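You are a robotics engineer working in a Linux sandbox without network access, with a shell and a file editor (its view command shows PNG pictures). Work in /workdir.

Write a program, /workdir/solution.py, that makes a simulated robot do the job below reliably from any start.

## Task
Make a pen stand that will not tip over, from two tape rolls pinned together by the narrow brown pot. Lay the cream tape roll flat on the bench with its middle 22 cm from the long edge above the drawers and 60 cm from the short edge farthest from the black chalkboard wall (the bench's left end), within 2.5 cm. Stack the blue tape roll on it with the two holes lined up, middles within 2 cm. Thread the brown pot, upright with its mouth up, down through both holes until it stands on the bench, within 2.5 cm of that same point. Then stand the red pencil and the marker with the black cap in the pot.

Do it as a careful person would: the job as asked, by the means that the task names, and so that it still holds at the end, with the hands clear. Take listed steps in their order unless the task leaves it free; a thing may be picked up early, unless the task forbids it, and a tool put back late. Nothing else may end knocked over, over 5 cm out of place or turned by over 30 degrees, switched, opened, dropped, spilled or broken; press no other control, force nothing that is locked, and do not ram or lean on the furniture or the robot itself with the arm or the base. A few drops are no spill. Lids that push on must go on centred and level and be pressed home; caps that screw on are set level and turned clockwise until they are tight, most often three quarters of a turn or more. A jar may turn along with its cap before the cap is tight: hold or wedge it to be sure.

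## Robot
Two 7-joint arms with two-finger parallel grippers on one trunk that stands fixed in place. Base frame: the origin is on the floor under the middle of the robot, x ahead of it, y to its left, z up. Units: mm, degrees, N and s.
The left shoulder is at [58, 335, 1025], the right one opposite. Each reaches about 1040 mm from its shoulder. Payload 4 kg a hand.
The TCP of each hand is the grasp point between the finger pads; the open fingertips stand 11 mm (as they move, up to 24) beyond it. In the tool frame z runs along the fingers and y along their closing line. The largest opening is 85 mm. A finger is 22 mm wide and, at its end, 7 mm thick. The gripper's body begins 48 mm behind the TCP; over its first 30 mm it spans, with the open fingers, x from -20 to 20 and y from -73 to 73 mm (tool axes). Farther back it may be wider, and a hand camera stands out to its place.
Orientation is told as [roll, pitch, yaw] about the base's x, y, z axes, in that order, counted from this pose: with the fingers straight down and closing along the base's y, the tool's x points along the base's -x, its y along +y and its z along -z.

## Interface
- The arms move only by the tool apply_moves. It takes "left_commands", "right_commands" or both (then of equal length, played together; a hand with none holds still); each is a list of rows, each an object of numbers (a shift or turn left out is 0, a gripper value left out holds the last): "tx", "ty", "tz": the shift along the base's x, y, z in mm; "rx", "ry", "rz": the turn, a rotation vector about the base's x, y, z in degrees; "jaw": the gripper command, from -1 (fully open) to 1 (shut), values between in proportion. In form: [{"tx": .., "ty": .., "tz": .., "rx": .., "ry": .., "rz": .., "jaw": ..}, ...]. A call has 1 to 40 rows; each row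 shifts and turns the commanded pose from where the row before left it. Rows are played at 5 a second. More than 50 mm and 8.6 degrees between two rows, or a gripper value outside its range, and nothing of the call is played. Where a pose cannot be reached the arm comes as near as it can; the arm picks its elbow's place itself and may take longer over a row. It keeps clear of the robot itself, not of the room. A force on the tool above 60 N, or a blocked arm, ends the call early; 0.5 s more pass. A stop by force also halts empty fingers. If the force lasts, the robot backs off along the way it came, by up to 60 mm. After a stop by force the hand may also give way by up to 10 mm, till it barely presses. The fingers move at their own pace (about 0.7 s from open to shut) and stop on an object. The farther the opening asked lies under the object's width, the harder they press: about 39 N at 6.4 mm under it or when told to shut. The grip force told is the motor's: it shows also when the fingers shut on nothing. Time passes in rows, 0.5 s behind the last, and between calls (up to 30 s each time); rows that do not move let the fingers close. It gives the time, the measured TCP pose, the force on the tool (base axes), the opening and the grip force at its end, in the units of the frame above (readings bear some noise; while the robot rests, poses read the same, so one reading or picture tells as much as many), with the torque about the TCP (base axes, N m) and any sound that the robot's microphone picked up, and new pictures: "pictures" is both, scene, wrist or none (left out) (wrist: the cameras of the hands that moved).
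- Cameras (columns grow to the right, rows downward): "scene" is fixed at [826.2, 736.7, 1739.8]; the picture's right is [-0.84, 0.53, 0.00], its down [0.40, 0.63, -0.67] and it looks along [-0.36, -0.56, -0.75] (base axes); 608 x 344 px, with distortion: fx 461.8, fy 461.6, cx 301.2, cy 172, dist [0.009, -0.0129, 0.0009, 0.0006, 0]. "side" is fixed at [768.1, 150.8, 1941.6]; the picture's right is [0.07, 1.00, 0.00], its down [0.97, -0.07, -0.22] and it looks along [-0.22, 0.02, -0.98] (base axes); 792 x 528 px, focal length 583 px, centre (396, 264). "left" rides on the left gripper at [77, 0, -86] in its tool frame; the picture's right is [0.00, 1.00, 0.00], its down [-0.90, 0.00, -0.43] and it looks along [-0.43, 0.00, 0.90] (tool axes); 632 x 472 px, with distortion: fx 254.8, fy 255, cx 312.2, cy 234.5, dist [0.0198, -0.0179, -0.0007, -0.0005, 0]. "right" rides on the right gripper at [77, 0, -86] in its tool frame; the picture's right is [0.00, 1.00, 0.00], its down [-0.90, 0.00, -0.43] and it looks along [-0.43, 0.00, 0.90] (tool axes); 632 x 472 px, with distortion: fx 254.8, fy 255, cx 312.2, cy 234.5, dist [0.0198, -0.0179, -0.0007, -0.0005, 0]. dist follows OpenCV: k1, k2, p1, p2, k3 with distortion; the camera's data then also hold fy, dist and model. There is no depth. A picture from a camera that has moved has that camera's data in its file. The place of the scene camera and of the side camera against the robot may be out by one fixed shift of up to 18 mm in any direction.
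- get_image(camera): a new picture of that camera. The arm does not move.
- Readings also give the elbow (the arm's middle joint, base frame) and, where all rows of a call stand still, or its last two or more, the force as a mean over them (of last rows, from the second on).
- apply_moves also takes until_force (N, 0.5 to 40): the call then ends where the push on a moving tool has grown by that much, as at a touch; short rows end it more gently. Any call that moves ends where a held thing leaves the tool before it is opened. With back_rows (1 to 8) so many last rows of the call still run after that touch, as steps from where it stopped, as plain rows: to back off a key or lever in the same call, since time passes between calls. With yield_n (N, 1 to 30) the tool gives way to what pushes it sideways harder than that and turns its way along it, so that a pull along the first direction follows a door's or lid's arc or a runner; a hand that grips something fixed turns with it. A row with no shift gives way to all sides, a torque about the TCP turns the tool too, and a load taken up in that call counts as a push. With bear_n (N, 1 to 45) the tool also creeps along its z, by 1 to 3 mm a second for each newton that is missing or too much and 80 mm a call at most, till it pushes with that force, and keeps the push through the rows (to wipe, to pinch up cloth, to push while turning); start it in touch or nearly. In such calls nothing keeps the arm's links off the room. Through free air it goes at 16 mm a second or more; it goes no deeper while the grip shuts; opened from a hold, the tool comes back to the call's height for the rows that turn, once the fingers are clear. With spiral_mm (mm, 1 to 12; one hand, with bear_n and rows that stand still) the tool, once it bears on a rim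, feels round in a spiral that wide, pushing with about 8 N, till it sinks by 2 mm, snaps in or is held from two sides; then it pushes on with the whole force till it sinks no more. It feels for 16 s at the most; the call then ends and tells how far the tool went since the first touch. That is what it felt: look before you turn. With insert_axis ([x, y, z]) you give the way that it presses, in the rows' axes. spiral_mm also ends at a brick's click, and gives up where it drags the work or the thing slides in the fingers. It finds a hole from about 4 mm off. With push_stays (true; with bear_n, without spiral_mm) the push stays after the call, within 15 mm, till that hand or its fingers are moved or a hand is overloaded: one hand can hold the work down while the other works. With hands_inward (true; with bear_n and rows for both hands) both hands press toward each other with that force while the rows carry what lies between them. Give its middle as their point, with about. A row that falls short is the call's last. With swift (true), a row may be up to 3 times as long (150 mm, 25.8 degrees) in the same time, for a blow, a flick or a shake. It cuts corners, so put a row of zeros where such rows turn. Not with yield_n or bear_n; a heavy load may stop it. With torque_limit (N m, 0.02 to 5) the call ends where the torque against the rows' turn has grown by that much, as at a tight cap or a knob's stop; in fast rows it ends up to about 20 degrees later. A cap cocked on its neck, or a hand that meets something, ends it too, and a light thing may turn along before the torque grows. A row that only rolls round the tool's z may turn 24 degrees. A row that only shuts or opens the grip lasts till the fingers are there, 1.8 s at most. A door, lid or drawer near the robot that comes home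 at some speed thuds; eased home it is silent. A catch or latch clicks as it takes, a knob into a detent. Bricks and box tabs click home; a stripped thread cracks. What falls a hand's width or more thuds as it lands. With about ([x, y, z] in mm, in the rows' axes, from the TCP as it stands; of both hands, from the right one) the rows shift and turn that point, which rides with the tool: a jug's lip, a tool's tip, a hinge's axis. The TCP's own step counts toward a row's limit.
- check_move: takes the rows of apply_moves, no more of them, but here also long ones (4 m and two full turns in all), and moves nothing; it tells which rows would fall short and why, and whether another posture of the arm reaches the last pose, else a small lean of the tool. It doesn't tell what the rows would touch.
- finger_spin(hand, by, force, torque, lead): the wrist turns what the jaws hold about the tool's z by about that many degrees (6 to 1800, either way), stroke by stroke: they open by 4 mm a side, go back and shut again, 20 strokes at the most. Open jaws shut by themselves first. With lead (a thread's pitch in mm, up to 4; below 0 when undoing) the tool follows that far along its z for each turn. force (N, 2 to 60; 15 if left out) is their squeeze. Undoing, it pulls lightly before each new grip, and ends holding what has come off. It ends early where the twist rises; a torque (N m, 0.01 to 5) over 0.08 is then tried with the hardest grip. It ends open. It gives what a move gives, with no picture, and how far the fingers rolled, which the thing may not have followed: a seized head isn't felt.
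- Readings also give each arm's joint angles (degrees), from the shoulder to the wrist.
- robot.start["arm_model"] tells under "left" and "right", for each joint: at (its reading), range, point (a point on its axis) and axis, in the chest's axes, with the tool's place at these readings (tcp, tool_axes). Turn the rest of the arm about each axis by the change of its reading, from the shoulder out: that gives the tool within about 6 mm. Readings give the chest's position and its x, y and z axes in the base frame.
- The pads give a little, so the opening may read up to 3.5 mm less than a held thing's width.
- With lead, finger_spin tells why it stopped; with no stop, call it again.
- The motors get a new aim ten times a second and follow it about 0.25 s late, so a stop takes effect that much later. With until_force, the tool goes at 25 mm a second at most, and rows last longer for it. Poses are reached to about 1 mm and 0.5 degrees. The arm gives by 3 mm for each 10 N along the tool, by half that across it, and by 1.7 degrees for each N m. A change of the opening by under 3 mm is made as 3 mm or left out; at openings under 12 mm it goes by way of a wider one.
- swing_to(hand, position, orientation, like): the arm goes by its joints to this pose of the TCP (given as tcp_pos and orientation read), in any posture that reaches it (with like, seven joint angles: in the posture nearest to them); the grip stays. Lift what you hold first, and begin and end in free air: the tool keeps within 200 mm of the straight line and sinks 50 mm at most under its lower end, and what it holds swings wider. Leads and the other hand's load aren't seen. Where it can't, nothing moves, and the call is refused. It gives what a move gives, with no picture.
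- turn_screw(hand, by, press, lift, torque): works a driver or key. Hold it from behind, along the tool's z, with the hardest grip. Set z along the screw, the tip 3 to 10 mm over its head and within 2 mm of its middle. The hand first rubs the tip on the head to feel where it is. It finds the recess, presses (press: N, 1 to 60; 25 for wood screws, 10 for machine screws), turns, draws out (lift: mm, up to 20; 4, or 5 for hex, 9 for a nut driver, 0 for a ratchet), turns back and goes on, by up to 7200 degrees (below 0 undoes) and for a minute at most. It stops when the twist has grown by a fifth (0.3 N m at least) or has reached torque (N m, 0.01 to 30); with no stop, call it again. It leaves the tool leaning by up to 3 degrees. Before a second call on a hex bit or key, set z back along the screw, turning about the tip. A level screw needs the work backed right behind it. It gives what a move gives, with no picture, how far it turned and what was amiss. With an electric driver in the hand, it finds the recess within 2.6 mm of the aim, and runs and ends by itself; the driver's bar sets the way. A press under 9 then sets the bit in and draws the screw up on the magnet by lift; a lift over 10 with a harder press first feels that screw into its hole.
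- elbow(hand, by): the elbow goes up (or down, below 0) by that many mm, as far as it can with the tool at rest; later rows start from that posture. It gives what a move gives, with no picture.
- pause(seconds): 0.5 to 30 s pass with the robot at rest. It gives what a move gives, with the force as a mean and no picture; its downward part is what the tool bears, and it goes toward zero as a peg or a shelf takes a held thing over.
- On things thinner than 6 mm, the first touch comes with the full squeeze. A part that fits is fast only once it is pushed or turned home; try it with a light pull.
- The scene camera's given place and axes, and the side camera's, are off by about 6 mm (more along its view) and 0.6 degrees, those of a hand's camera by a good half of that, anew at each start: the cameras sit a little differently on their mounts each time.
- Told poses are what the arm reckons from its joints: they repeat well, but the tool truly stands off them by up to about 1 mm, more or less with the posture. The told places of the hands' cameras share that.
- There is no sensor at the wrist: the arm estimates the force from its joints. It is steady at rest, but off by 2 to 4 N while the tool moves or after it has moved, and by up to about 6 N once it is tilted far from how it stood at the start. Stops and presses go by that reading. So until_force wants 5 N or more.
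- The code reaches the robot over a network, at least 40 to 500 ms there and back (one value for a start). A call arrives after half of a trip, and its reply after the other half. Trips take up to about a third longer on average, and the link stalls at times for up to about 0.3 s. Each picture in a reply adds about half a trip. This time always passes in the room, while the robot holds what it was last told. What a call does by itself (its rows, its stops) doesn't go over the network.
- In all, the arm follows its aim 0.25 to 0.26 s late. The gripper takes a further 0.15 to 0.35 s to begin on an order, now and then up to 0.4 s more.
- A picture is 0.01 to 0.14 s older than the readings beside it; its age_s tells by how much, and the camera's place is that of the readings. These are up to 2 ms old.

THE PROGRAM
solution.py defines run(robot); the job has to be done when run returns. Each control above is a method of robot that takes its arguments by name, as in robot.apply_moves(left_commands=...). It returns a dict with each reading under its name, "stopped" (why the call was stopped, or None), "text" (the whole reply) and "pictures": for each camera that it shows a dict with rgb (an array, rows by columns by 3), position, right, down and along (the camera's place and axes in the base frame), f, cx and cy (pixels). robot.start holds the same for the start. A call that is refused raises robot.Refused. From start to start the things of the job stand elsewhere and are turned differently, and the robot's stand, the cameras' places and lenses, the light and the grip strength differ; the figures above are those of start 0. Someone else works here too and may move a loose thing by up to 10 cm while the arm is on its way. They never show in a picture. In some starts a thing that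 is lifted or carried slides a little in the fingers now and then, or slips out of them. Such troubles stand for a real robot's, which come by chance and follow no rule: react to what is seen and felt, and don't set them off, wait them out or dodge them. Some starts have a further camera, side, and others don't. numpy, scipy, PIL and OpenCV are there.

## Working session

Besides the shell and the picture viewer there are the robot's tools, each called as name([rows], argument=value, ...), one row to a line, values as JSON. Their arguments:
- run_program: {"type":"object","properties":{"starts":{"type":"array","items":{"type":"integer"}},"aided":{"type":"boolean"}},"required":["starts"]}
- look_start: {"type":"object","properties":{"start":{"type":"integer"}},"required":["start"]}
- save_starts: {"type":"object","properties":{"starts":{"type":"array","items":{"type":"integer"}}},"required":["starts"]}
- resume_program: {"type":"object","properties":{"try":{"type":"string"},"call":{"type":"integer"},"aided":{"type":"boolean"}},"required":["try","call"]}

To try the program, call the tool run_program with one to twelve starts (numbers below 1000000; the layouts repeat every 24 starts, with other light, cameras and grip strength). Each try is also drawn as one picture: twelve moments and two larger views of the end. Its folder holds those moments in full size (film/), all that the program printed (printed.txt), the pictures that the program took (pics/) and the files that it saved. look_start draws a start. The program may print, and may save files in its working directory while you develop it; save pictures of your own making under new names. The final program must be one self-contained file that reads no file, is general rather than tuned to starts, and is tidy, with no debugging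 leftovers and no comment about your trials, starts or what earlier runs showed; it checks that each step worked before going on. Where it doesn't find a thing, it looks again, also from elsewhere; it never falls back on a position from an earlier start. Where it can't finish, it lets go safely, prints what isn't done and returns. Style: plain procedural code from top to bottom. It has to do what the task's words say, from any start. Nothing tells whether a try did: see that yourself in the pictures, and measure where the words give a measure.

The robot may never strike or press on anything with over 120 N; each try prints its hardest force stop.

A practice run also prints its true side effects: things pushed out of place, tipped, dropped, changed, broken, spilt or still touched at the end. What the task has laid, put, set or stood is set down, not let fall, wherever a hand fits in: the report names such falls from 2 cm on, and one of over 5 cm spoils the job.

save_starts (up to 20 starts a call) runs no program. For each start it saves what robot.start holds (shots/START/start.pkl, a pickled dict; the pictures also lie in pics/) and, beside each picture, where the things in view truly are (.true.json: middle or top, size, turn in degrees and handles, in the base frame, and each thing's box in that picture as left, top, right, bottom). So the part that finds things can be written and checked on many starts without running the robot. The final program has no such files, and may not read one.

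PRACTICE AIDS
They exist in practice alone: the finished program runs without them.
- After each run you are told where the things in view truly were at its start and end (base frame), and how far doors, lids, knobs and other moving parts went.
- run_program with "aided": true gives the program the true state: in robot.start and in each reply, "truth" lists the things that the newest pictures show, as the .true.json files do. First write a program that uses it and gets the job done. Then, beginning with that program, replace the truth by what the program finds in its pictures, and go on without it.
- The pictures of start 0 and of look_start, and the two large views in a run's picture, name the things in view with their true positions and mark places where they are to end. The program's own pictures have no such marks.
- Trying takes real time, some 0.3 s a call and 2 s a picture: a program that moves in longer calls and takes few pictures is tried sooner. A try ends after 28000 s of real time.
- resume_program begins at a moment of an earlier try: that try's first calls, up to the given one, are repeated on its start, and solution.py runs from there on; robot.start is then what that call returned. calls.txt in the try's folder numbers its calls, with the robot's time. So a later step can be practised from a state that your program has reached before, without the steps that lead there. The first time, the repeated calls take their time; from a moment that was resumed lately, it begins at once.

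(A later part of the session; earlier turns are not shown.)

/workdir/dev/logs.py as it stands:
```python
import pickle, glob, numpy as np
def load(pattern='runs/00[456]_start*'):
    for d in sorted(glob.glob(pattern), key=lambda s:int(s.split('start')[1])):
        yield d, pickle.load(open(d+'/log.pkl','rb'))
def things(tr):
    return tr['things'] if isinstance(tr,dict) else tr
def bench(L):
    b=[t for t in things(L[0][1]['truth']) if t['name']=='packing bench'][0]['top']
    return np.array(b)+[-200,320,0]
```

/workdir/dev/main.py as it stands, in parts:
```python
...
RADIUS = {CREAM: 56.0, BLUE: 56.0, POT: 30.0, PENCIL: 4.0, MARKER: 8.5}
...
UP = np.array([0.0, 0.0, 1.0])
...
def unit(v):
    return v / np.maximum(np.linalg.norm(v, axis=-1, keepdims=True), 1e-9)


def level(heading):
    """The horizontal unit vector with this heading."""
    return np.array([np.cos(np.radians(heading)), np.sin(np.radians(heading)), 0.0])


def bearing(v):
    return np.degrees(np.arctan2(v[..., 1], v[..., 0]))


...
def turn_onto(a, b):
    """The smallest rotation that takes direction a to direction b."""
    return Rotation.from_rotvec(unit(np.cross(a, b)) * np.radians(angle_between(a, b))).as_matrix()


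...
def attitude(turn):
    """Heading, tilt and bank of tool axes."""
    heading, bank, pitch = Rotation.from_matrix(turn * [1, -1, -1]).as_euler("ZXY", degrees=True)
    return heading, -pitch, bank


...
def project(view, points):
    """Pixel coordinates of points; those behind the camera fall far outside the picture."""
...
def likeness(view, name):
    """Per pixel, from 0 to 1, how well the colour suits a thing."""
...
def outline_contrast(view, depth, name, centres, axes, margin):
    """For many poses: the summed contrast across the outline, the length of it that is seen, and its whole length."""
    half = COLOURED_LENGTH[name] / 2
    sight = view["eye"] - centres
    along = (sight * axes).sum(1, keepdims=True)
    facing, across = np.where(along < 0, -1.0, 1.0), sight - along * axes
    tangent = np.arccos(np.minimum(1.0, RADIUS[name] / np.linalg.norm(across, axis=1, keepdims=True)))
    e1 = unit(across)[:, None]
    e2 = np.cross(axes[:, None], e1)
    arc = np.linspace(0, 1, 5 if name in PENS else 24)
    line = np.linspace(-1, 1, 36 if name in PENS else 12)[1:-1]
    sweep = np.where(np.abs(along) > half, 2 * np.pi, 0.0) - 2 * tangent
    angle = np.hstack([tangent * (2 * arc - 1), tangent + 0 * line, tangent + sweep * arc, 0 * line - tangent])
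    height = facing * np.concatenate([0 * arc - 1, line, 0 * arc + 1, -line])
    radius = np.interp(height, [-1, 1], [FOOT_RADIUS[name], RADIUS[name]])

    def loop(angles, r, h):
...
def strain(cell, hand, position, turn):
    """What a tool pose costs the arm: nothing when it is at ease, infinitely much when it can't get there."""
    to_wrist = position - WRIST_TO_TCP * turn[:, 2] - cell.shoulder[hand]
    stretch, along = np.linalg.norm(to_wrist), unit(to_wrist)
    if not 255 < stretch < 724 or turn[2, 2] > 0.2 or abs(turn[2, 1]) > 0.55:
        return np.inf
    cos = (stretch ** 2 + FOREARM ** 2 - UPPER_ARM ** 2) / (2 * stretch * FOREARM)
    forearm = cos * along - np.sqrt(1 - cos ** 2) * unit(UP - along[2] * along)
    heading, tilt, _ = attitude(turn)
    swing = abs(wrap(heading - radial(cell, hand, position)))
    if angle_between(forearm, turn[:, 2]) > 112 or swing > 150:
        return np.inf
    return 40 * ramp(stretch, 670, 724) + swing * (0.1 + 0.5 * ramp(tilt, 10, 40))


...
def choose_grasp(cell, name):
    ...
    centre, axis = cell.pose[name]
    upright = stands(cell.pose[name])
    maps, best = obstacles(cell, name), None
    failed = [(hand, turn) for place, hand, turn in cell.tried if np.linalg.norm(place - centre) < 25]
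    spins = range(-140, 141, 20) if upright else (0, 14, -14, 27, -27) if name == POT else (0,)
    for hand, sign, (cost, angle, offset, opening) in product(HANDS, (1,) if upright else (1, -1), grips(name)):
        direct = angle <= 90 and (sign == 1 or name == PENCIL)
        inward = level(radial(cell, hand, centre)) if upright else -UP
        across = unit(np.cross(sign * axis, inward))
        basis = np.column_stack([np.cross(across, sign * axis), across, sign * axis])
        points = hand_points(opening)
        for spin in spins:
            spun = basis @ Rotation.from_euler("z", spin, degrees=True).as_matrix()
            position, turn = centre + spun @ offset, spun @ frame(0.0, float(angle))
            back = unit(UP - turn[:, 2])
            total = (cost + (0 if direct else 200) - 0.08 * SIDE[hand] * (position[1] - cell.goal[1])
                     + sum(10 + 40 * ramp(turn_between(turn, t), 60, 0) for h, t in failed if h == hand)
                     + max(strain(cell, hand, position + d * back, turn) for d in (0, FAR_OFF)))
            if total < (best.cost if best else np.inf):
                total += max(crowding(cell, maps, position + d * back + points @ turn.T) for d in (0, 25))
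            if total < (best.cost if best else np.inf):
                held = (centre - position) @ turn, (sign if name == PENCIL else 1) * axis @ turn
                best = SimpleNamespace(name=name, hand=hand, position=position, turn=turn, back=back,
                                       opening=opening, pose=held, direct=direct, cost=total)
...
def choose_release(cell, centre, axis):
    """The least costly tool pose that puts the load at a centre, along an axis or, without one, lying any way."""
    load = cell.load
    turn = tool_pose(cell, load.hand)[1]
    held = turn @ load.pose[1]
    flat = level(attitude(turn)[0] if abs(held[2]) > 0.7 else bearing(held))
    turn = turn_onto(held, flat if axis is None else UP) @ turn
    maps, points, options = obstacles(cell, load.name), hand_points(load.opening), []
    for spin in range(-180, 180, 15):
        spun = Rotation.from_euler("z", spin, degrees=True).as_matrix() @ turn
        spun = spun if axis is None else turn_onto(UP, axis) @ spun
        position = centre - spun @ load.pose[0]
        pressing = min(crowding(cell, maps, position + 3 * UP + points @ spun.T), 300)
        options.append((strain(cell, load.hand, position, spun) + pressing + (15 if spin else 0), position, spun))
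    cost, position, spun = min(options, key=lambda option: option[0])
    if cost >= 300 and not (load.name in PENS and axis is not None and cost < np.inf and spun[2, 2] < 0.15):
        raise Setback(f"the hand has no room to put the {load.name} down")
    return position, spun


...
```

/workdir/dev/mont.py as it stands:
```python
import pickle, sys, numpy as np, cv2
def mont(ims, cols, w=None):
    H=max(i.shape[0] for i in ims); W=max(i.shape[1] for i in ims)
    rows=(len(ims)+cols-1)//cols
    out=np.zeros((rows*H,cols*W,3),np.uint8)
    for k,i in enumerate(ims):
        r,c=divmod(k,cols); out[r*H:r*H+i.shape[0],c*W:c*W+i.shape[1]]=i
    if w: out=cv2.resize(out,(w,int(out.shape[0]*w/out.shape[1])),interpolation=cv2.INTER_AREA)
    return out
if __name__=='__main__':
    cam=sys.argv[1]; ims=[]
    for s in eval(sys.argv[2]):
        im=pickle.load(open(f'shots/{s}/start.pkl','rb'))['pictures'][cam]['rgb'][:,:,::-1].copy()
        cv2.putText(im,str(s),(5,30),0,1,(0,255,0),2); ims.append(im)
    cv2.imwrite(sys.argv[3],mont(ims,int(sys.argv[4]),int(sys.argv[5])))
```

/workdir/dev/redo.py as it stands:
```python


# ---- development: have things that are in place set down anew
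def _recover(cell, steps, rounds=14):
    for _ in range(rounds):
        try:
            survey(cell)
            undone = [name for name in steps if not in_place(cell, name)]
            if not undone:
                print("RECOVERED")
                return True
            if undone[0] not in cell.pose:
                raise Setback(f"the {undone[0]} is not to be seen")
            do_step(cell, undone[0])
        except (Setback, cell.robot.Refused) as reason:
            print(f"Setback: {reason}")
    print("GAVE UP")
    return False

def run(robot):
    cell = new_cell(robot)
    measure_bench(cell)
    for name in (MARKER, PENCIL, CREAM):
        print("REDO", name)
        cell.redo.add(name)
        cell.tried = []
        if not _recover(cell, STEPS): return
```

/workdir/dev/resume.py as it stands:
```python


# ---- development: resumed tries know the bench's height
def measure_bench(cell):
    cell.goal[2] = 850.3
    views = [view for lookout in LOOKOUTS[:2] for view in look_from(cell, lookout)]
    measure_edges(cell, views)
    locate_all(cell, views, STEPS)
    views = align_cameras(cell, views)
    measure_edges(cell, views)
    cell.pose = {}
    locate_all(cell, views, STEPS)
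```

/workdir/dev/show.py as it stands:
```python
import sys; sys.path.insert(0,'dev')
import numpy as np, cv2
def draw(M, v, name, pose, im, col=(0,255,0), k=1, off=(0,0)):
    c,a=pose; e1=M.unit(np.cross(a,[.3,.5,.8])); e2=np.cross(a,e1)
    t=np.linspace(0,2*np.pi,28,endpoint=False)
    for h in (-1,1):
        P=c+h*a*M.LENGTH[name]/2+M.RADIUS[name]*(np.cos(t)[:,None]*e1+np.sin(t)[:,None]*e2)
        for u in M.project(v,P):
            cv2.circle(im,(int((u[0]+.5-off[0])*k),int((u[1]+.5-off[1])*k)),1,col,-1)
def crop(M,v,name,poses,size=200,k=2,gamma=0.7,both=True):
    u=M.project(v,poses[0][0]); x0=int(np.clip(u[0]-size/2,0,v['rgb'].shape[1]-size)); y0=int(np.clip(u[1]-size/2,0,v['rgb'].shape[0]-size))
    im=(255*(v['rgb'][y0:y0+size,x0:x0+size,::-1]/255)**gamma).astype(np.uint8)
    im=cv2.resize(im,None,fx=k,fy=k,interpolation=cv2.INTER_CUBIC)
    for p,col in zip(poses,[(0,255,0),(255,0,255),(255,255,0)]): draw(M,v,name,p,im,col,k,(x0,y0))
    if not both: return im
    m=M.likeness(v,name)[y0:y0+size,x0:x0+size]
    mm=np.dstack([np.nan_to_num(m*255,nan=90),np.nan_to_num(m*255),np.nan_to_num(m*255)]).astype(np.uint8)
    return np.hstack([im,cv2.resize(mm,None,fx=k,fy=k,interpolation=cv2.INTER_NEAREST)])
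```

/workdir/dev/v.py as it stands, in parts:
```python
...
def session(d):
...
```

View /workdir/runs/021_start101/film.png

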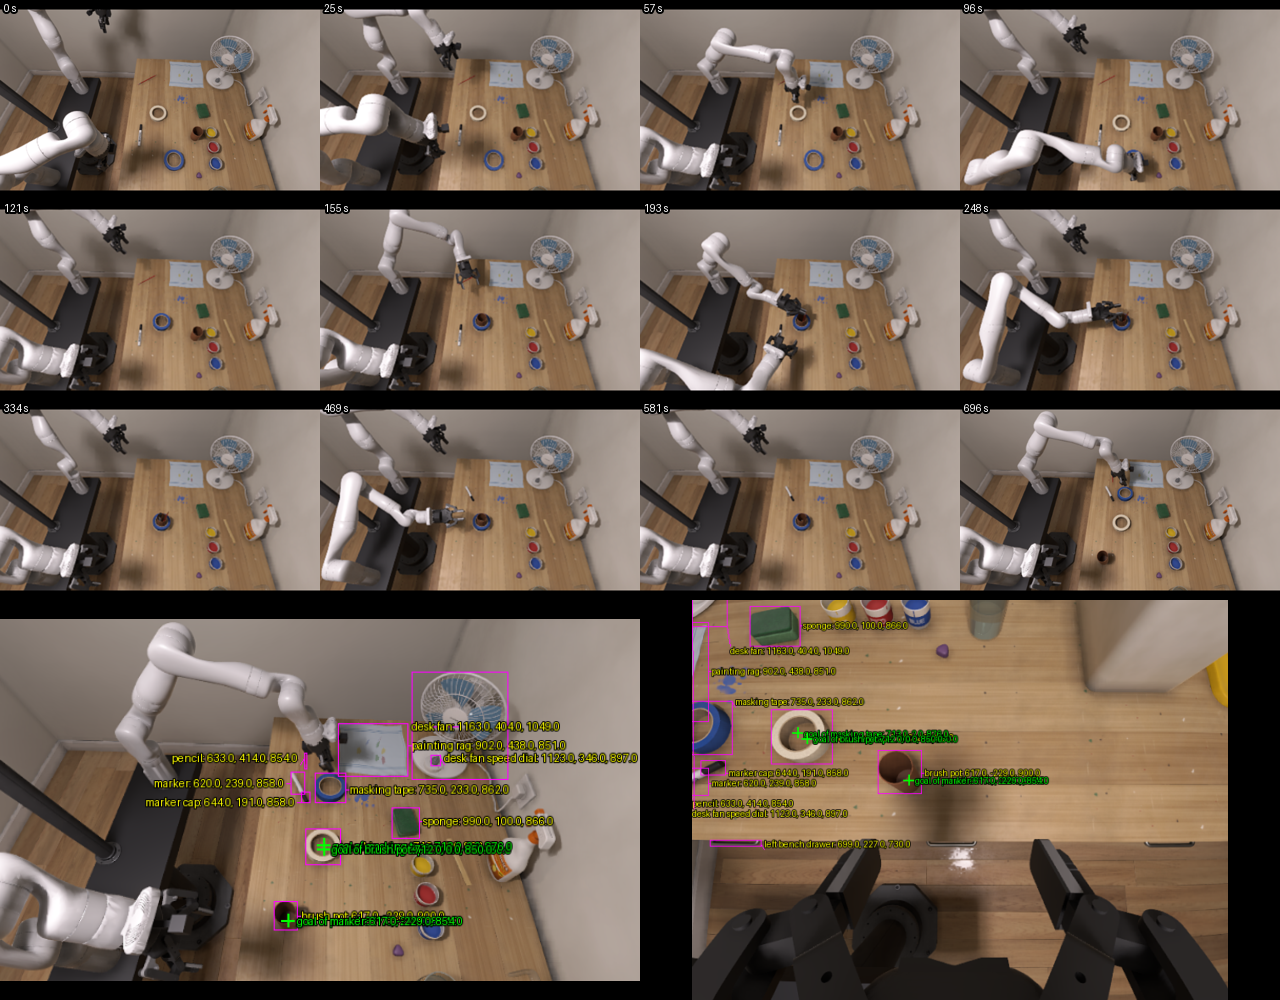

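```bash
cd /workdir && cut -c1-170 runs/021_start101/dbg.txt
```

```text
6 goal [712.0 2.1 850.3] [180.0, 90.0] {'left': '[0.6 0.6 3.6]', 'right': '[0.8 -2.4 -0.8]'}
6 locate blue roll 0.71 [715.7 -0.0 887.8] [0.00 0.00 1.00] 
6 locate brown pot 0.45 [715.9 -0.9 900.3] [0.00 0.00 1.00] 
6 locate red pencil 0.86 [736.1 -1.7 941.5] [0.18 0.03 0.98] 
6 locate marker 0.72 [705.7 7.1 923.0] [0.02 -0.02 1.00] 
6 goal [710.0 2.1 850.3] [180.0, 90.0] {'left': '[0.6 0.6 3.6]', 'right': '[0.8 -2.4 -0.8]'}
6 locate blue roll 0.72 [715.6 -0.5 887.8] [0.00 0.00 1.00] 
6 locate brown pot 0.46 [715.6 -1.8 900.3] [0.00 0.00 1.00] 
6 locate red pencil 0.86 [735.3 -2.3 939.4] [0.18 0.03 0.98] 
6 locate marker 0.71 [706.4 6.5 922.8] [0.01 -0.02 1.00] 
6 PRINT REDO marker
10 locate blue roll 0.87 [716.0 -0.8 887.8] [0.00 0.00 1.00] 
10 locate brown pot 0.45 [715.9 -2.8 900.3] [0.00 0.00 1.00] 
10 locate red pencil 0.79 [735.9 -2.7 941.5] [0.18 0.04 0.98] 
10 locate marker 0.67 [704.8 1.4 919.6] [0.04 0.06 1.00] 
10 GRASP marker left [693.2 11.8 972.5] [-27 90 -4] direct True cost -1
12     keep_aim marker 0.58 [708.7 -0.1 919.6] [0.04 0.06 1.00] moved [3.9 -1.5 0.0] 0.1 
14     keep_aim marker 0.69 [707.2 0.9 919.6] [0.04 0.06 1.00] moved [-1.5 0.9 0.0] 0.0 
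17     keep_aim marker 0.71 [711.6 -2.6 919.6] [0.04 0.06 1.00] moved [4.4 -3.4 0.0] 0.1 
22     measure_load marker 0.41 [701.6 5.8 1052.0] [-0.03 0.01 1.00] moved [-5.2 2.7 4.7] 2.1 
22     measure_stand brown pot 0.47 [716.2 0.7 900.3] [0.00 0.00 1.00] moved [0.2 3.5 0.0] 0.0 
25     touch 0.3 [-27 88 -0] [5 57 -31 113 3 -72 24]
31 locate blue roll 0.87 [716.1 -1.4 887.8] [0.00 0.00 1.00] 
31 locate brown pot 0.47 [716.5 -2.6 900.3] [0.00 0.00 1.00] 
31 locate red pencil 0.79 [736.9 -3.0 942.5] [0.17 0.03 0.98] 
31 locate marker 0.69 [707.4 -0.1 920.7] [0.00 0.03 1.00] 
31 PRINT RECOVERED
31 PRINT REDO red pencil
33 locate blue roll 0.87 [716.1 -1.4 887.8] [0.00 0.00 1.00] 
33 locate brown pot 0.46 [716.1 -2.4 900.3] [0.00 0.00 1.00] 
33 locate red pencil 0.79 [736.1 -2.7 941.2] [0.18 0.03 0.98] 
33 locate marker 0.67 [707.3 0.3 920.1] [0.01 0.02 1.00] 
33 GRASP red pencil right [729.2 -10.2 1004.8] [26 80 3] direct True cost -1
35     keep_aim red pencil 0.72 [737.0 -0.9 941.2] [0.19 0.02 0.98] moved [0.9 1.8 0.0] 0.2 
37     keep_aim red pencil 0.73 [737.5 -0.8 941.1] [0.19 0.02 0.98] moved [0.5 0.2 0.0] 0.0 
40     keep_aim red pencil 0.74 [737.4 -0.2 941.0] [0.19 0.02 0.98] moved [-0.1 0.6 0.0] 0.0 
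45     measure_load red pencil 0.82 [726.3 -7.0 1065.1] [-0.03 0.02 1.00] moved [-1.2 -3.2 -1.1] 1.8 
45     measure_stand brown pot 0.56 [715.5 -1.3 900.3] [0.00 0.00 1.00] moved [-0.6 1.1 0.0] 0.0 
48     touch 1.2 [26 90 2] [14 50 -18 112 1 -71 12]
54 locate blue roll 0.87 [715.9 -0.5 887.8] [0.00 0.00 1.00] 
54 locate brown pot 0.45 [715.9 -1.5 900.3] [0.00 0.00 1.00] 
54 locate red pencil 0.69 [710.9 -9.7 938.1] [-0.15 -0.50 0.85] 
54 locate marker 0.64 [707.9 3.3 919.2] [-0.01 -0.01 1.00] 
54 PRINT RECOVERED
54 PRINT REDO cream roll
56 locate blue roll 0.87 [715.8 -0.7 887.8] [0.00 0.00 1.00] 
56 locate brown pot 0.47 [716.0 -0.8 900.3] [0.00 0.00 1.00] 
56 locate red pencil 0.70 [710.5 -9.0 938.2] [-0.14 -0.52 0.84] 
56 locate marker 0.66 [707.3 4.0 919.1] [0.00 -0.02 1.00] 
56 GRASP marker left [701.5 16.9 972.4] [-67 89 0] direct True cost 36
58     keep_aim marker 0.69 [707.6 2.5 919.1] [0.00 -0.02 1.00] moved [0.2 -1.6 0.0] 0.0 
60     keep_aim marker 0.69 [707.9 0.3 919.1] [0.00 -0.02 1.00] moved [0.3 -2.1 0.0] 0.0 
63     keep_aim marker 0.38 [707.8 -4.3 919.0] [0.00 -0.02 1.00] moved [-0.1 -4.7 0.0] 0.0 
67     measure_load marker 0.62 [624.2 225.7 876.4] [0.36 -0.91 0.21] moved [4.7 -6.7 -7.4] 11.9 
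70     measure_load marker 0.47 [623.6 223.4 891.5] [0.36 -0.93 0.05] moved [3.3 -8.2 6.9] 2.8 
72     touch 10.8 [-67 -12 1] [37 58 47 57 -28 82 68]
74 PRINT Setback: the hand has no room to put the marker down
78 locate blue roll 0.87 [716.1 -0.8 887.8] [0.00 0.00 1.00] 
78 locate brown pot 0.51 [716.0 -1.8 900.3] [0.00 0.00 1.00] 
78 locate red pencil 0.73 [712.8 -11.9 936.5] [-0.15 -0.47 0.87] 
78 locate marker 0.73 [623.3 235.3 858.8] [0.45 -0.89 0.00] 
78 GRASP red pencil right [683.0 -40.4 986.0] [5 101 27] direct True cost 11
80     keep_aim red pencil 0.03 [711.0 -0.8 936.5] [-0.16 -0.47 0.87] moved [-1.8 11.1 0.0] 0.2 
82 PRINT Setback: the red pencil has moved
86 locate blue roll 0.87 [716.1 -1.0 887.8] [0.00 0.00 1.00] 
86 locate brown pot 0.50 [716.2 -1.8 900.3] [0.00 0.00 1.00] 
86 locate red pencil 0.73 [712.7 -11.7 936.7] [-0.15 -0.48 0.87] 
86 locate marker 0.74 [623.4 234.9 858.8] [0.45 -0.89 0.00] 
86 GRASP red pencil left [684.9 -32.1 991.2] [-28 85 30] direct True cost 22
88     keep_aim red pencil 0.08 [705.4 9.6 936.7] [-0.17 -0.47 0.87] moved [-7.3 21.4 0.0] 1.0 
90 PRINT Setback: the red pencil has moved
93 locate blue roll 0.87 [715.8 -0.9 887.8] [0.00 0.00 1.00] 
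93 locate brown pot 0.51 [715.5 -1.8 900.3] [0.00 0.00 1.00] 
93 locate red pencil 0.74 [713.3 -13.7 934.2] [-0.16 -0.43 0.89] 
93 locate marker 0.73 [622.2 236.8 858.8] [0.46 -0.89 0.00] 
93 GRASP red pencil right [683.0 -40.1 984.5] [5 102 25] direct True cost 59
95     keep_aim red pencil 0.02 [711.5 -4.9 934.2] [-0.17 -0.43 0.89] moved [-1.8 8.7 0.0] 0.5 
97 PRINT Setback: the red pencil has moved
101 locate blue roll 0.87 [715.8 -0.6 887.8] [0.00 0.00 1.00] 
101 locate brown pot 0.52 [716.4 -1.4 900.3] [0.00 0.00 1.00] 
101 locate red pencil 0.74 [713.2 -12.6 934.0] [-0.16 -0.44 0.89] 
101 locate marker 0.73 [623.3 235.1 858.8] [0.45 -0.89 0.00] 
101 GRASP red pencil left [683.3 -36.2 985.9] [-5 97 27] direct True cost 67
103     keep_aim red pencil 0.02 [709.3 1.0 934.0] [-0.16 -0.43 0.89] moved [-3.9 13.6 0.0] 0.2 
105 PRINT Setback: the red pencil has moved
108 locate blue roll 0.87 [715.7 -1.1 887.8] [0.00 0.00 1.00] 
108 locate brown pot 0.50 [715.9 -3.0 900.3] [0.00 0.00 1.00] 
108 locate red pencil 0.74 [713.2 -13.7 934.5] [-0.16 -0.43 0.89] 
108 locate marker 0.74 [622.7 235.5 858.8] [0.46 -0.89 0.00] 
108 GRASP red pencil right [686.5 -27.9 991.4] [-39 82 26] direct True cost 87
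110     keep_aim red pencil 0.07 [707.5 -2.3 934.5] [-0.17 -0.43 0.89] moved [-5.7 11.4 0.0] 0.3 
112 PRINT Setback: the red pencil has moved
115 locate blue roll 0.87 [715.8 -1.3 887.8] [0.00 0.00 1.00] 
115 locate brown pot 0.51 [715.5 -2.4 900.3] [0.00 0.00 1.00] 
115 locate red pencil 0.75 [712.6 -13.4 936.9] [-0.16 -0.46 0.87] 
115 locate marker 0.73 [623.1 234.7 858.8] [0.45 -0.89 0.00] 
115 GRASP red pencil left [701.1 -23.0 999.6] [-89 63 10] direct True cost 61
117     keep_aim red pencil 0.59 [712.4 -12.4 936.9] [-0.18 -0.45 0.87] moved [-0.1 1.0 0.0] 1.2 
119     keep_aim red pencil 0.64 [713.1 -11.3 937.1] [-0.19 -0.45 0.87] moved [0.7 1.2 0.0] 0.7 
122     keep_aim red pencil 0.61 [713.9 -13.0 937.7] [-0.22 -0.43 0.87] moved [1.0 -1.4 0.0] 1.7 
124     touch 133.4 [-90 64 12] [3 54 -8 64 -66 65 123]
126 PRINT Setback: the hand has no room to put the red pencil down
129 locate blue roll 0.86 [715.7 -1.1 887.8] [0.00 0.00 1.00] 
129 locate brown pot 0.52 [716.4 -1.8 900.3] [0.00 0.00 1.00] 
129 locate red pencil 0.74 [714.0 -14.7 936.1] [-0.17 -0.43 0.89] 
129 locate marker 0.73 [622.8 235.8 858.8] [0.45 -0.89 0.00] 
129 GRASP red pencil left [689.4 -26.7 994.4] [-50 77 24] direct True cost 98
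131     keep_aim red pencil 0.31 [707.3 -3.5 936.1] [-0.13 -0.44 0.89] moved [-6.7 11.2 0.0] 2.0 
133     keep_aim red pencil 0.53 [708.9 -11.8 937.9] [-0.14 -0.44 0.89] moved [1.9 -7.4 0.0] 0.5 
136     keep_aim red pencil 0.70 [714.0 -14.7 935.3] [-0.16 -0.43 0.89] moved [4.6 -4.2 0.0] 1.3 
139 PRINT Setback: the red pencil is not between the fingers
143 locate blue roll 0.87 [716.0 -1.0 887.8] [0.00 0.00 1.00] 
143 locate brown pot 0.50 [717.2 -2.0 900.3] [0.00 0.00 1.00] 
143 locate red pencil 0.75 [720.9 -16.4 934.2] [-0.00 -0.40 0.92] 
143 locate marker 0.74 [623.2 235.1 858.8] [0.45 -0.89 0.00] 
143 GRASP red pencil right [701.9 -48.5 986.7] [26 100 22] direct True cost 78
147 PRINT Setback: the right hand did not get where it should
151 locate blue roll 0.87 [715.9 -0.9 887.8] [0.00 0.00 1.00] 
151 locate brown pot 0.51 [717.3 -2.3 900.3] [0.00 0.00 1.00] 
151 locate red pencil 0.76 [720.7 -16.2 933.1] [0.00 -0.39 0.92] 
151 locate marker 0.73 [623.1 235.5 858.8] [0.45 -0.89 0.00] 
151 GRASP red pencil left [700.6 -44.6 987.4] [15 96 22] direct True cost 113
153     keep_aim red pencil 0.37 [703.1 -15.3 933.1] [-0.03 -0.39 0.92] moved [-17.6 0.9 0.0] 1.5 
155 PRINT Setback: the red pencil has moved
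158 locate blue roll 0.87 [716.1 -1.1 887.8] [0.00 0.00 1.00] 
158 locate brown pot 0.52 [717.2 -2.2 900.3] [0.00 0.00 1.00] 
158 locate red pencil 0.77 [721.1 -15.9 933.5] [-0.01 -0.40 0.92] 
158 locate marker 0.73 [622.9 236.0 858.8] [0.45 -0.89 0.00] 
158 GRASP red pencil right [701.8 -48.0 985.9] [26 100 21] direct True cost 128
161 PRINT Setback: the right hand did not get where it should
164 locate blue roll 0.87 [716.0 -0.8 887.8] [0.00 0.00 1.00] 
164 locate brown pot 0.52 [717.1 -1.7 900.3] [0.00 0.00 1.00] 
164 locate red pencil 0.76 [720.9 -16.1 935.3] [-0.01 -0.41 0.91] 
164 locate marker 0.73 [622.9 236.1 858.8] [0.45 -0.89 0.00] 
164 GRASP red pencil left [719.0 -22.4 999.4] [-86 66 2] direct True cost 135
166     keep_aim red pencil 0.60 [719.2 -16.3 935.3] [0.02 -0.41 0.91] moved [-1.7 -0.2 0.0] 1.6 
168     keep_aim red pencil 0.65 [719.3 -16.3 935.3] [0.02 -0.41 0.91] moved [0.1 -0.0 0.0] 0.1 
171     keep_aim red pencil 0.69 [720.4 -15.3 935.3] [-0.00 -0.41 0.91] moved [1.1 1.0 0.0] 1.3 
175 PRINT Setback: the red pencil is not between the fingers
179 locate blue roll 0.87 [715.9 -0.9 887.8] [0.00 0.00 1.00] 
179 locate brown pot 0.54 [716.9 -2.0 900.3] [0.00 0.00 1.00] 
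179 locate red pencil 0.71 [635.3 409.2 854.3] [-0.08 1.00 0.00] 
179 locate marker 0.74 [622.5 236.6 858.8] [0.45 -0.89 0.00] 
179 GRASP brown pot right [714.2 -3.3 935.3] [27 30 0] direct True cost 6
181     keep_aim brown pot 0.76 [715.2 -0.4 900.3] [0.00 0.00 1.00] moved [-1.7 1.5 0.0] 0.0 
183     keep_aim brown pot 0.79 [717.2 0.4 900.3] [0.00 0.00 1.00] moved [1.9 0.8 0.0] 0.0 
186     keep_aim brown pot 0.73 [716.2 1.3 900.3] [0.00 0.00 1.00] moved [-1.0 0.9 0.0] 0.0 
190     measure_load brown pot 0.65 [621.8 -227.8 923.1] [-0.01 -0.01 1.00] moved [1.7 0.1 -2.7] 1.1 
193     touch -1.8 [27 29 -0] [1 26 -4 104 -20 25 38]
198 locate blue roll 0.91 [715.8 -0.9 887.8] [0.00 0.00 1.00] 
198 locate brown pot 0.66 [618.4 -229.9 900.3] [0.00 0.00 1.00] 
198 locate red pencil 0.80 [635.1 409.0 854.3] [-0.08 1.00 0.00] 
198 locate marker 0.73 [622.4 236.4 858.8] [0.45 -0.89 0.00] 
198 GRASP blue roll left [732.9 43.1 905.6] [-27 20 0] direct True cost 7
200     keep_aim blue roll 0.82 [715.9 -0.9 887.8] [0.00 0.00 1.00] moved [0.1 0.1 0.0] 0.0 
202     keep_aim blue roll 0.81 [716.1 -1.6 887.8] [0.00 0.00 1.00] moved [0.2 -0.8 0.0] 0.0 
205     keep_aim blue roll 0.76 [716.4 -1.9 887.8] [0.00 0.00 1.00] moved [0.3 -0.3 0.0] 0.0 
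209     measure_load blue roll 0.95 [735.9 231.9 888.7] [0.02 0.00 1.00] moved [-0.0 0.1 0.3] 0.8 
212     touch 0.7 [3 21 0] [7 44 3 77 2 39 -10]
214 PRINT GAVE UP
```

```bash
cd /workdir && cat dev/v.py && cat > dev/t20.py <<'EOF'
import sys; sys.path.insert(0,'/workdir/dev')
from v import *
L,cell,view=session('runs/021_start101')
import main as M
cell.goal=np.array([710,2.1,850.3])
tiles=[]
for k,pose in ((80,([712.8,-11.9,936.5],[-0.15,-0.47,0.87])),(88,([712.7,-11.7,936.7],[-0.15,-0.48,0.87]))):
    v=view(k)
    im=v['rgb'].astype(np.uint8).copy()
    c,a=np.array(pose[0]),np.array(pose[1])
    p=M.project(v,np.array([c-86*a,c+86*a])).astype(int)
    cv2.line(im,tuple(p[0]),tuple(p[1]),(0,255,0),1)
    lk=np.nan_to_num(M.likeness(v,M.PENCIL),nan=0.3)
    tiles.append(np.hstack([im,np.dstack([(255*lk).astype(np.uint8)]*3)]))
cv2.imwrite('/workdir/dev/o1.png',np.vstack(tiles)[...,::-1])
EOF
python dev/t20.py
```

```text
import sys; sys.path.insert(0,'dev')
import main as M, pickle
from main import *
from logs import *
from show import *
from mont import mont
def session(d):
    L=pickle.load(open(d+'/log.pkl','rb'))
    cell=new_cell(SimpleNamespace(start=L[0][1]))
    if 'truth' in L[0][1] and any(t['name']=='packing bench' for t in things(L[0][1]['truth'])): cell.goal=bench(L).astype(float)
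    else:
        g=[l for l in open(d+'/dbg.txt') if ' goal ' in l][-1]
        cell.goal=np.array(g.split('[')[1].split(']')[0].split(),float)
    def view(k):
        r=L[k][1]; cell.now=r['readings']; c=r['args']['camera']; return make_view(cell,c,r['pictures'][c])
    for k,(t,r) in enumerate(L[1:7],1):
        if r['call']=='get_image': view(k)
    return L,cell,view
def full(v,name=None,poses=(),k=1.5):
    im=cv2.resize(v['rgb'][...,::-1].astype(np.uint8),None,fx=k,fy=k,interpolation=cv2.INTER_CUBIC)
    for p,col in zip(poses,[(0,255,0),(255,0,255),(255,255,0)]): draw(M,v,name,p,im,col,k)
    if name is None: return im
    m=M.likeness(v,name)
    mm=np.dstack([np.nan_to_num(m*255,nan=90),np.nan_to_num(m*255),np.nan_to_num(m*255)]).astype(np.uint8)
    return np.hstack([im,cv2.resize(mm,None,fx=k,fy=k,interpolation=cv2.INTER_NEAREST)])
def P(c,a): return np.array(c,float),unit(np.array(a,float))
```

View /workdir/dev/o1.png

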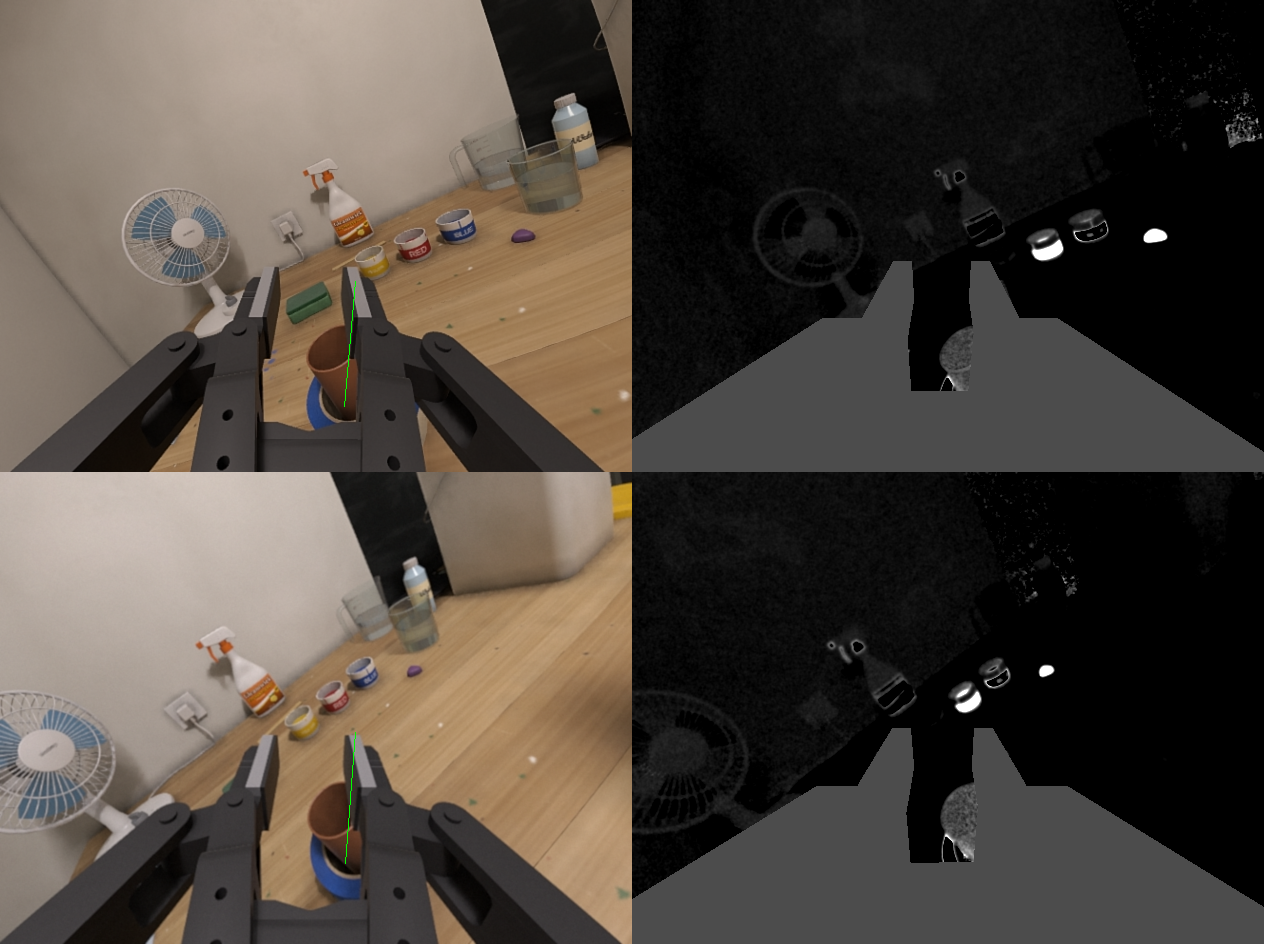

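```bash
cd /workdir && python - <<'EOF'
p='dev/main.py'
s=open(p).read()
def rep(a,b):
    global s
    assert s.count(a)==1,(a,s.count(a))
    s=s.replace(a,b)
rep('''            back = unit(UP - turn[:, 2])
''','''            back = unit(across(UP, turn[:, 1]) - turn[:, 2])
''')
rep('''def level(heading):''','''def across(v, axis):
    """The part of a vector that is square to an axis."""
    return v - (v * axis).sum(-1, keepdims=True) * axis


def level(heading):''')
rep('''    along = (sight * axes).sum(1, keepdims=True)
    facing, across = np.where(along < 0, -1.0, 1.0), sight - along * axes
    tangent = np.arccos(np.minimum(1.0, RADIUS[name] / np.linalg.norm(across, axis=1, keepdims=True)))
    e1 = unit(across)[:, None]
''','''    along, abeam = (sight * axes).sum(1, keepdims=True), across(sight, axes)
    facing = np.where(along < 0, -1.0, 1.0)
    tangent = np.arccos(np.minimum(1.0, RADIUS[name] / np.linalg.norm(abeam, axis=1, keepdims=True)))
    e1 = unit(abeam)[:, None]
''')
rep('''unit(UP - along[2] * along)''','''unit(across(UP, along))''')
rep('''        across = unit(np.cross(sign * axis, inward))
        basis = np.column_stack([np.cross(across, sign * axis), across, sign * axis])
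''','''        sideways = unit(np.cross(sign * axis, inward))
        basis = np.column_stack([np.cross(sideways, sign * axis), sideways, sign * axis])
''')
rep('''    flat = level(attitude(turn)[0] if abs(held[2]) > 0.7 else bearing(held))
    turn = turn_onto(held, flat if axis is None else UP) @ turn
''','''    if axis is None:
        flat = level(attitude(turn)[0] if abs(held[2]) > 0.7 else bearing(held))
        turn = turn_onto(held, flat) @ turn
        turn = turn_onto(unit(across(turn[:, 2], flat)), -UP) @ turn
    else:
        turn = turn_onto(held, UP) @ turn
''')
open(p,'w').write(s)
EOF
grep -n "across" dev/main.py
sed -i 's/rounds=14/rounds=22/' dev/redo.py
cat dev/main.py dev/resume.py dev/redo.py dev/wrap.py > solution.py; python -c "import ast;ast.parse(open('solution.py').read())"
```

```text
66:def across(v, axis):
401:    """For many poses: the summed contrast across the outline, the length of it that is seen, and its whole length."""
404:    along, abeam = (sight * axes).sum(1, keepdims=True), across(sight, axes)
686:    forearm = cos * along - np.sqrt(1 - cos ** 2) * unit(across(UP, along))
786:    (toward the fingers' side of approach, across, along the axis), and the opening.
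820:            back = unit(across(UP, turn[:, 1]) - turn[:, 2])
843:        turn = turn_onto(unit(across(turn[:, 2], flat)), -UP) @ turn
```

resume_program(try="020_start101", call=127)

```text
start 101: the program ran to its end; ended at 924 s after 358 calls; force stops 0; side effects: none; picture: runs/022_start101/film.png
truly, at the start (base frame, mm): masking tape middle [689.0, 71.0, 862.0], turned -150.0 degrees; packing bench top [912.0, -320.0, 850.0], turned -90.0 degrees; masking tape middle [790.0, -225.0, 862.0], turned -21.0 degrees; brush pot middle [924.0, -79.0, 900.0], turned 172.0 degrees; pencil middle [597.0, 368.0, 854.0], turned 37.0 degrees; brush pot top [924.0, -79.0, 854.0], turned 172.0 degrees; marker middle [582.0, -86.0, 858.0], turned -90.0 degrees; marker cap middle [582.0, -32.0, 858.0], turned -90.0 degrees; middle bench drawer middle [699.0, -320.0, 730.0], slid to 0.0 (shut 0.0, open 360.0)
truly, at the end (base frame, mm): masking tape middle [710.0, 3.0, 862.0], turned -151.0 degrees; packing bench top [912.0, -320.0, 850.0], turned -90.0 degrees; masking tape middle [709.0, 5.0, 887.0], turned -23.0 degrees; brush pot middle [708.0, 3.0, 900.0], turned 129.0 degrees; pencil middle [729.0, 6.0, 939.0], turned 18.0 degrees; brush pot top [708.0, 3.0, 854.0], turned 129.0 degrees; marker middle [696.0, 6.0, 918.0], turned 29.0 degrees; marker cap middle [696.0, 6.0, 972.0], turned 29.0 degrees
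truly, parts that move: middle bench drawer slides from 0 (shut) to 360 (open) mm: 0 at the start, 0 to 0 on the way, 0 at the end; left bench drawer slides from 0 (shut) to 360 (open) mm: 0 at the start, 0 to 0 on the way, 0 at the end
REDO marker
RECOVERED
REDO red pencil
RECOVERED
REDO cream roll
Setback: the hand has no room to put the marker down
Setback: the blue roll has moved
Setback: the hand has no room to put the marker down
RECOVERED
```

```bash
cd /workdir && cut -c1-170 runs/022_start101/dbg.txt | grep -v locate | sed -n 18,200p
```

```text
45     measure_stand brown pot 0.50 [715.1 -2.0 900.3] [0.00 0.00 1.00] moved [-0.2 -0.3 0.0] 0.0 
48     touch 0.2 [26 89 2] [11 50 -21 113 1 -70 13]
54 PRINT RECOVERED
54 PRINT REDO cream roll
56 GRASP marker left [693.7 11.4 976.1] [-27 88 -3] direct True cost -0
58     keep_aim marker 0.66 [704.3 5.2 922.8] [0.05 0.03 1.00] moved [-0.4 2.5 0.0] 0.0 
60     keep_aim marker 0.68 [704.5 4.8 922.8] [0.05 0.03 1.00] moved [0.3 -0.5 0.0] 0.0 
63     keep_aim marker 0.65 [706.3 3.1 922.8] [0.05 0.03 1.00] moved [1.7 -1.6 0.0] 0.1 
67     measure_load marker 0.41 [625.0 228.8 879.7] [0.89 -0.43 0.17] moved [5.7 -2.8 -3.4] 9.7 
69     touch 9.2 [-27 -0 -0] [18 51 16 60 -13 71 24]
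71 PRINT Setback: the hand has no room to put the marker down
74 GRASP red pencil right [721.2 -30.4 1003.6] [26 86 11] direct True cost -1
76     keep_aim red pencil 0.69 [731.6 -12.1 942.4] [0.14 -0.14 0.98] moved [0.5 0.8 0.0] 0.0 
78     keep_aim red pencil 0.70 [732.5 -12.0 942.5] [0.14 -0.14 0.98] moved [0.8 0.1 0.0] 0.3 
81     keep_aim red pencil 0.71 [733.1 -11.1 942.4] [0.13 -0.15 0.98] moved [0.7 0.9 0.0] 0.5 
85     measure_load red pencil 0.62 [626.4 -227.9 880.6] [0.90 0.44 0.02] moved [1.5 1.0 1.1] 1.4 
88     touch 2.1 [26 -1 -0] [24 55 31 55 -25 77 28]
94 GRASP brown pot right [712.5 -2.8 935.3] [27 30 0] direct True cost 6
96     keep_aim brown pot 0.72 [713.5 0.1 900.3] [0.00 0.00 1.00] moved [-1.6 1.5 0.0] 0.0 
98     keep_aim brown pot 0.77 [716.6 0.7 900.3] [0.00 0.00 1.00] moved [3.1 0.7 0.0] 0.0 
101     keep_aim brown pot 0.74 [718.0 0.7 900.3] [0.00 0.00 1.00] moved [1.5 -0.0 0.0] 0.0 
105     measure_load brown pot 0.66 [588.0 -132.7 923.0] [0.00 0.01 1.00] moved [-0.5 0.2 -2.1] 0.5 
108     touch -2.8 [27 30 0] [8 25 -14 107 3 19 6]
113 GRASP blue roll left [732.9 43.4 905.6] [-27 20 0] direct True cost 7
115     keep_aim blue roll 0.84 [715.3 -0.5 887.8] [0.00 0.00 1.00] moved [-0.5 0.1 0.0] 0.0 
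117     keep_aim blue roll 0.84 [715.1 -0.7 887.8] [0.00 0.00 1.00] moved [-0.2 -0.2 0.0] 0.0 
120     keep_aim blue roll 0.82 [714.1 -1.1 887.8] [0.00 0.00 1.00] moved [-1.1 -0.4 0.0] 0.0 
124     measure_load blue roll 0.91 [652.4 347.6 887.0] [-0.02 0.01 1.00] moved [0.9 -0.2 -1.0] 1.2 
127     touch 0.7 [-27 18 0] [-10 40 3 83 -19 44 52]
132 GRASP cream roll right [731.8 -42.8 880.6] [27 20 0] direct True cost 5
134     keep_aim cream roll 0.58 [714.8 1.6 862.8] [0.00 0.00 1.00] moved [0.2 0.3 0.0] 0.0 
136     keep_aim cream roll 0.58 [715.1 1.7 862.8] [0.00 0.00 1.00] moved [0.3 0.1 0.0] 0.0 
139     keep_aim cream roll 0.56 [712.7 1.0 862.8] [0.00 0.00 1.00] moved [-2.4 -0.7 0.0] 0.0 
144     measure_load cream roll 0.63 [710.8 -0.1 886.8] [-0.01 -0.02 1.00] moved [0.9 -1.3 -0.4] 1.3 
147     touch -0.8 [28 20 -1] [18 53 -11 59 10 50 -1]
153 GRASP blue roll left [649.5 396.9 879.8] [1 10 0] direct True cost -27
155     keep_aim blue roll 0.83 [652.0 349.1 862.8] [0.00 0.00 1.00] moved [-1.1 -0.9 0.0] 0.0 
157     keep_aim blue roll 0.03 [664.0 350.5 862.8] [0.00 0.00 1.00] moved [12.0 1.4 0.0] 0.0 
159 PRINT Setback: the blue roll has moved
162 GRASP blue roll left [574.2 423.2 879.8] [5 10 0] direct True cost -29
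164     keep_aim blue roll 0.83 [579.8 375.6 862.8] [0.00 0.00 1.00] moved [-0.6 -0.9 0.0] 0.0 
166     keep_aim blue roll 0.83 [579.1 375.2 862.8] [0.00 0.00 1.00] moved [-0.6 -0.4 0.0] 0.0 
169     keep_aim blue roll 0.83 [580.0 374.8 862.8] [0.00 0.00 1.00] moved [0.8 -0.4 0.0] 0.0 
174     measure_load blue roll 0.94 [712.6 2.3 917.0] [0.01 0.01 1.00] moved [0.7 0.1 0.4] 0.9 
174     measure_stand cream roll 0.40 [708.1 6.0 862.8] [0.00 0.00 1.00] moved [-3.5 3.1 0.0] 0.0 
177     touch 0.5 [4 11 0] [32 55 19 46 -11 71 -24]
183 GRASP brown pot right [585.0 -133.3 935.3] [21 30 0] direct True cost -5
185     keep_aim brown pot 0.67 [586.2 -132.6 900.3] [0.00 0.00 1.00] moved [-1.7 -0.4 0.0] 0.0 
187     keep_aim brown pot 0.65 [588.8 -130.1 900.3] [0.00 0.00 1.00] moved [2.7 2.5 0.0] 0.0 
190     keep_aim brown pot 0.64 [589.4 -131.8 900.3] [0.00 0.00 1.00] moved [0.6 -1.8 0.0] 0.0 
195     measure_load brown pot 0.75 [709.5 2.2 971.6] [-0.02 -0.00 1.00] moved [-1.0 -1.7 -4.8] 1.0 
195     measure_stand blue roll 0.88 [709.3 5.9 887.8] [0.00 0.00 1.00] moved [-1.3 1.8 0.0] 0.0 
198     touch -3.8 [21 29 0] [26 44 -6 69 12 39 -16]
204 GRASP red pencil right [680.1 -205.2 875.0] [26 -0 0] direct True cost -0
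206     keep_aim red pencil 0.85 [625.1 -231.0 854.3] [0.90 0.44 -0.00] moved [-0.1 0.8 0.0] 0.1 
208     keep_aim red pencil 0.85 [625.1 -230.9 854.3] [0.90 0.44 -0.00] moved [0.1 0.1 0.0] 0.0 
211     touch -1.8 [26 -0 0] [9 53 -6 56 5 72 12]
213     keep_aim red pencil 0.81 [624.3 -231.6 854.3] [0.89 0.45 -0.00] moved [-0.7 -0.6 0.0] 0.8 
218     measure_load red pencil 0.84 [724.3 3.0 1062.6] [0.07 0.01 1.00] moved [2.1 -1.0 -3.2] 1.5 
218     measure_stand brown pot 0.38 [709.9 3.1 900.3] [0.00 0.00 1.00] moved [1.2 -1.3 0.0] 0.0 
221     touch 1.3 [26 85 4] [28 45 2 112 -1 -62 -5]
227 GRASP marker left [667.7 208.2 874.0] [-27 -0 0] direct True cost -9
229     keep_aim marker 0.80 [622.5 231.7 858.8] [0.90 -0.44 0.00] moved [2.1 -0.2 0.0] 0.7 
231     keep_aim marker 0.72 [621.4 232.2 858.8] [0.91 -0.42 0.00] moved [-0.2 0.1 0.0] 0.9 
234     touch -1.4 [-25 -0 0] [14 51 7 59 -5 70 17]
236     keep_aim marker 0.46 [606.6 239.0 858.8] [0.91 -0.42 0.00] moved [-15.0 6.9 0.0] 0.2 
241     measure_load marker 0.46 [704.9 -6.6 1044.2] [-0.01 -0.00 1.00] moved [0.5 0.4 -2.8] 0.6 
241     measure_stand brown pot 0.37 [708.3 4.6 900.3] [0.00 0.00 1.00] moved [-0.9 1.1 0.0] 0.0 
244     touch -1.5 [-24 90 -0] [36 52 8 115 -6 -76 -6]
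251 GRASP marker right [692.4 -16.5 973.1] [27 90 0] direct True cost 9
253     keep_aim marker 0.69 [709.1 -6.5 920.2] [-0.01 -0.00 1.00] moved [2.7 3.0 0.0] 0.0 
255     keep_aim marker 0.71 [709.4 -6.5 920.2] [-0.01 -0.00 1.00] moved [0.3 -0.0 0.0] 0.0 
258     keep_aim marker 0.68 [704.7 -9.5 920.3] [-0.01 -0.00 1.00] moved [-4.7 -3.0 0.0] 0.0 
262     measure_load marker 0.44 [623.4 -227.6 890.9] [0.88 0.46 0.07] moved [3.7 0.2 6.4] 3.9 
264     touch 8.9 [27 -0 -0] [10 51 -5 59 4 70 13]
266 PRINT Setback: the hand has no room to put the marker down
269 GRASP red pencil left [723.1 3.6 1007.9] [-27 77 -1] direct True cost -0
271     keep_aim red pencil 0.69 [726.3 2.2 943.8] [0.21 -0.09 0.97] moved [-2.1 2.2 0.0] 0.1 
273     keep_aim red pencil 0.71 [726.0 2.5 944.1] [0.21 -0.09 0.97] moved [-0.4 0.3 0.0] 0.2 
276     keep_aim red pencil 0.64 [726.3 2.7 944.2] [0.21 -0.09 0.97] moved [0.3 0.2 0.0] 0.4 
280     measure_load red pencil 0.25 [629.1 228.8 872.2] [0.88 -0.43 0.19] moved [5.1 -2.7 -8.0] 11.1 
283     touch 2.1 [-27 0 -0] [12 52 2 56 -2 72 17]
288 GRASP brown pot left [706.2 2.9 936.5] [12 30 1] direct True cost 58
290     keep_aim brown pot 0.75 [701.2 3.7 901.6] [0.18 0.02 0.98] moved [-1.6 1.1 0.0] 0.1 
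292     keep_aim brown pot 0.81 [700.2 4.3 901.6] [0.18 0.03 0.98] moved [-0.9 0.5 0.0] 0.2 
295     keep_aim brown pot 0.71 [701.1 5.0 901.6] [0.18 0.04 0.98] moved [0.8 0.8 0.0] 0.5 
300     measure_load brown pot 0.74 [718.3 -0.8 971.2] [-0.15 0.09 0.99] moved [8.3 -4.6 -4.8] 10.5 
300     measure_stand blue roll 0.81 [710.1 4.3 887.8] [0.00 0.00 1.00] moved [-0.2 0.3 0.0] 0.0 
303     measure_load brown pot 0.72 [711.2 2.8 976.2] [-0.02 0.01 1.00] moved [0.7 -0.6 -0.4] 0.8 
303     measure_stand blue roll 0.83 [710.3 4.1 887.8] [0.00 0.00 1.00] moved [0.2 -0.2 0.0] 0.0 
306     touch -5.6 [-33 29 -0] [17 44 -15 71 10 37 1]
312 GRASP red pencil left [681.4 203.1 875.0] [-27 -0 0] direct True cost 52
314     keep_aim red pencil 0.86 [626.2 231.5 854.3] [0.89 -0.45 -0.00] moved [-0.8 0.9 0.0] 0.1 
316     keep_aim red pencil 0.86 [625.8 231.8 854.3] [0.89 -0.45 -0.00] moved [-0.9 0.5 0.0] 0.2 
319     touch -1.7 [-27 0 -0] [7 53 -10 55 8 72 11]
321     keep_aim red pencil 0.81 [624.3 232.4 854.3] [0.89 -0.45 -0.00] moved [-2.4 1.1 0.0] 0.0 
326     measure_load red pencil 0.81 [723.2 0.9 1060.3] [0.09 -0.01 1.00] moved [0.6 0.1 -5.1] 0.5 
326     measure_stand brown pot 0.46 [709.7 4.1 900.3] [0.00 0.00 1.00] moved [0.6 3.6 0.0] 0.0 
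329     touch 1.0 [-27 86 -3] [23 45 -2 113 2 -64 -2]
335 GRASP marker right [667.4 -200.5 874.0] [28 -0 0] direct True cost 41
337     keep_aim marker 0.67 [622.2 -224.5 858.8] [0.88 0.48 0.00] moved [1.4 1.2 0.0] 0.1 
339     keep_aim marker 0.74 [617.1 -227.0 858.8] [0.88 0.48 0.00] moved [-4.3 -2.1 0.0] 0.4 
342     touch -1.8 [29 -0 0] [10 51 -5 59 4 70 14]
344     keep_aim marker 0.61 [604.9 -233.6 858.8] [0.88 0.48 0.00] moved [-16.4 -9.0 0.0] 0.1 
349     measure_load marker 0.59 [698.1 1.1 1048.3] [-0.01 0.02 1.00] moved [0.8 -1.0 1.5] 1.2 
349     measure_stand brown pot 0.49 [710.2 1.7 900.3] [0.00 0.00 1.00] moved [0.9 1.1 0.0] 0.0 
352     touch 2.6 [29 90 1] [24 52 -4 116 3 -78 1]
358 PRINT RECOVERED
```

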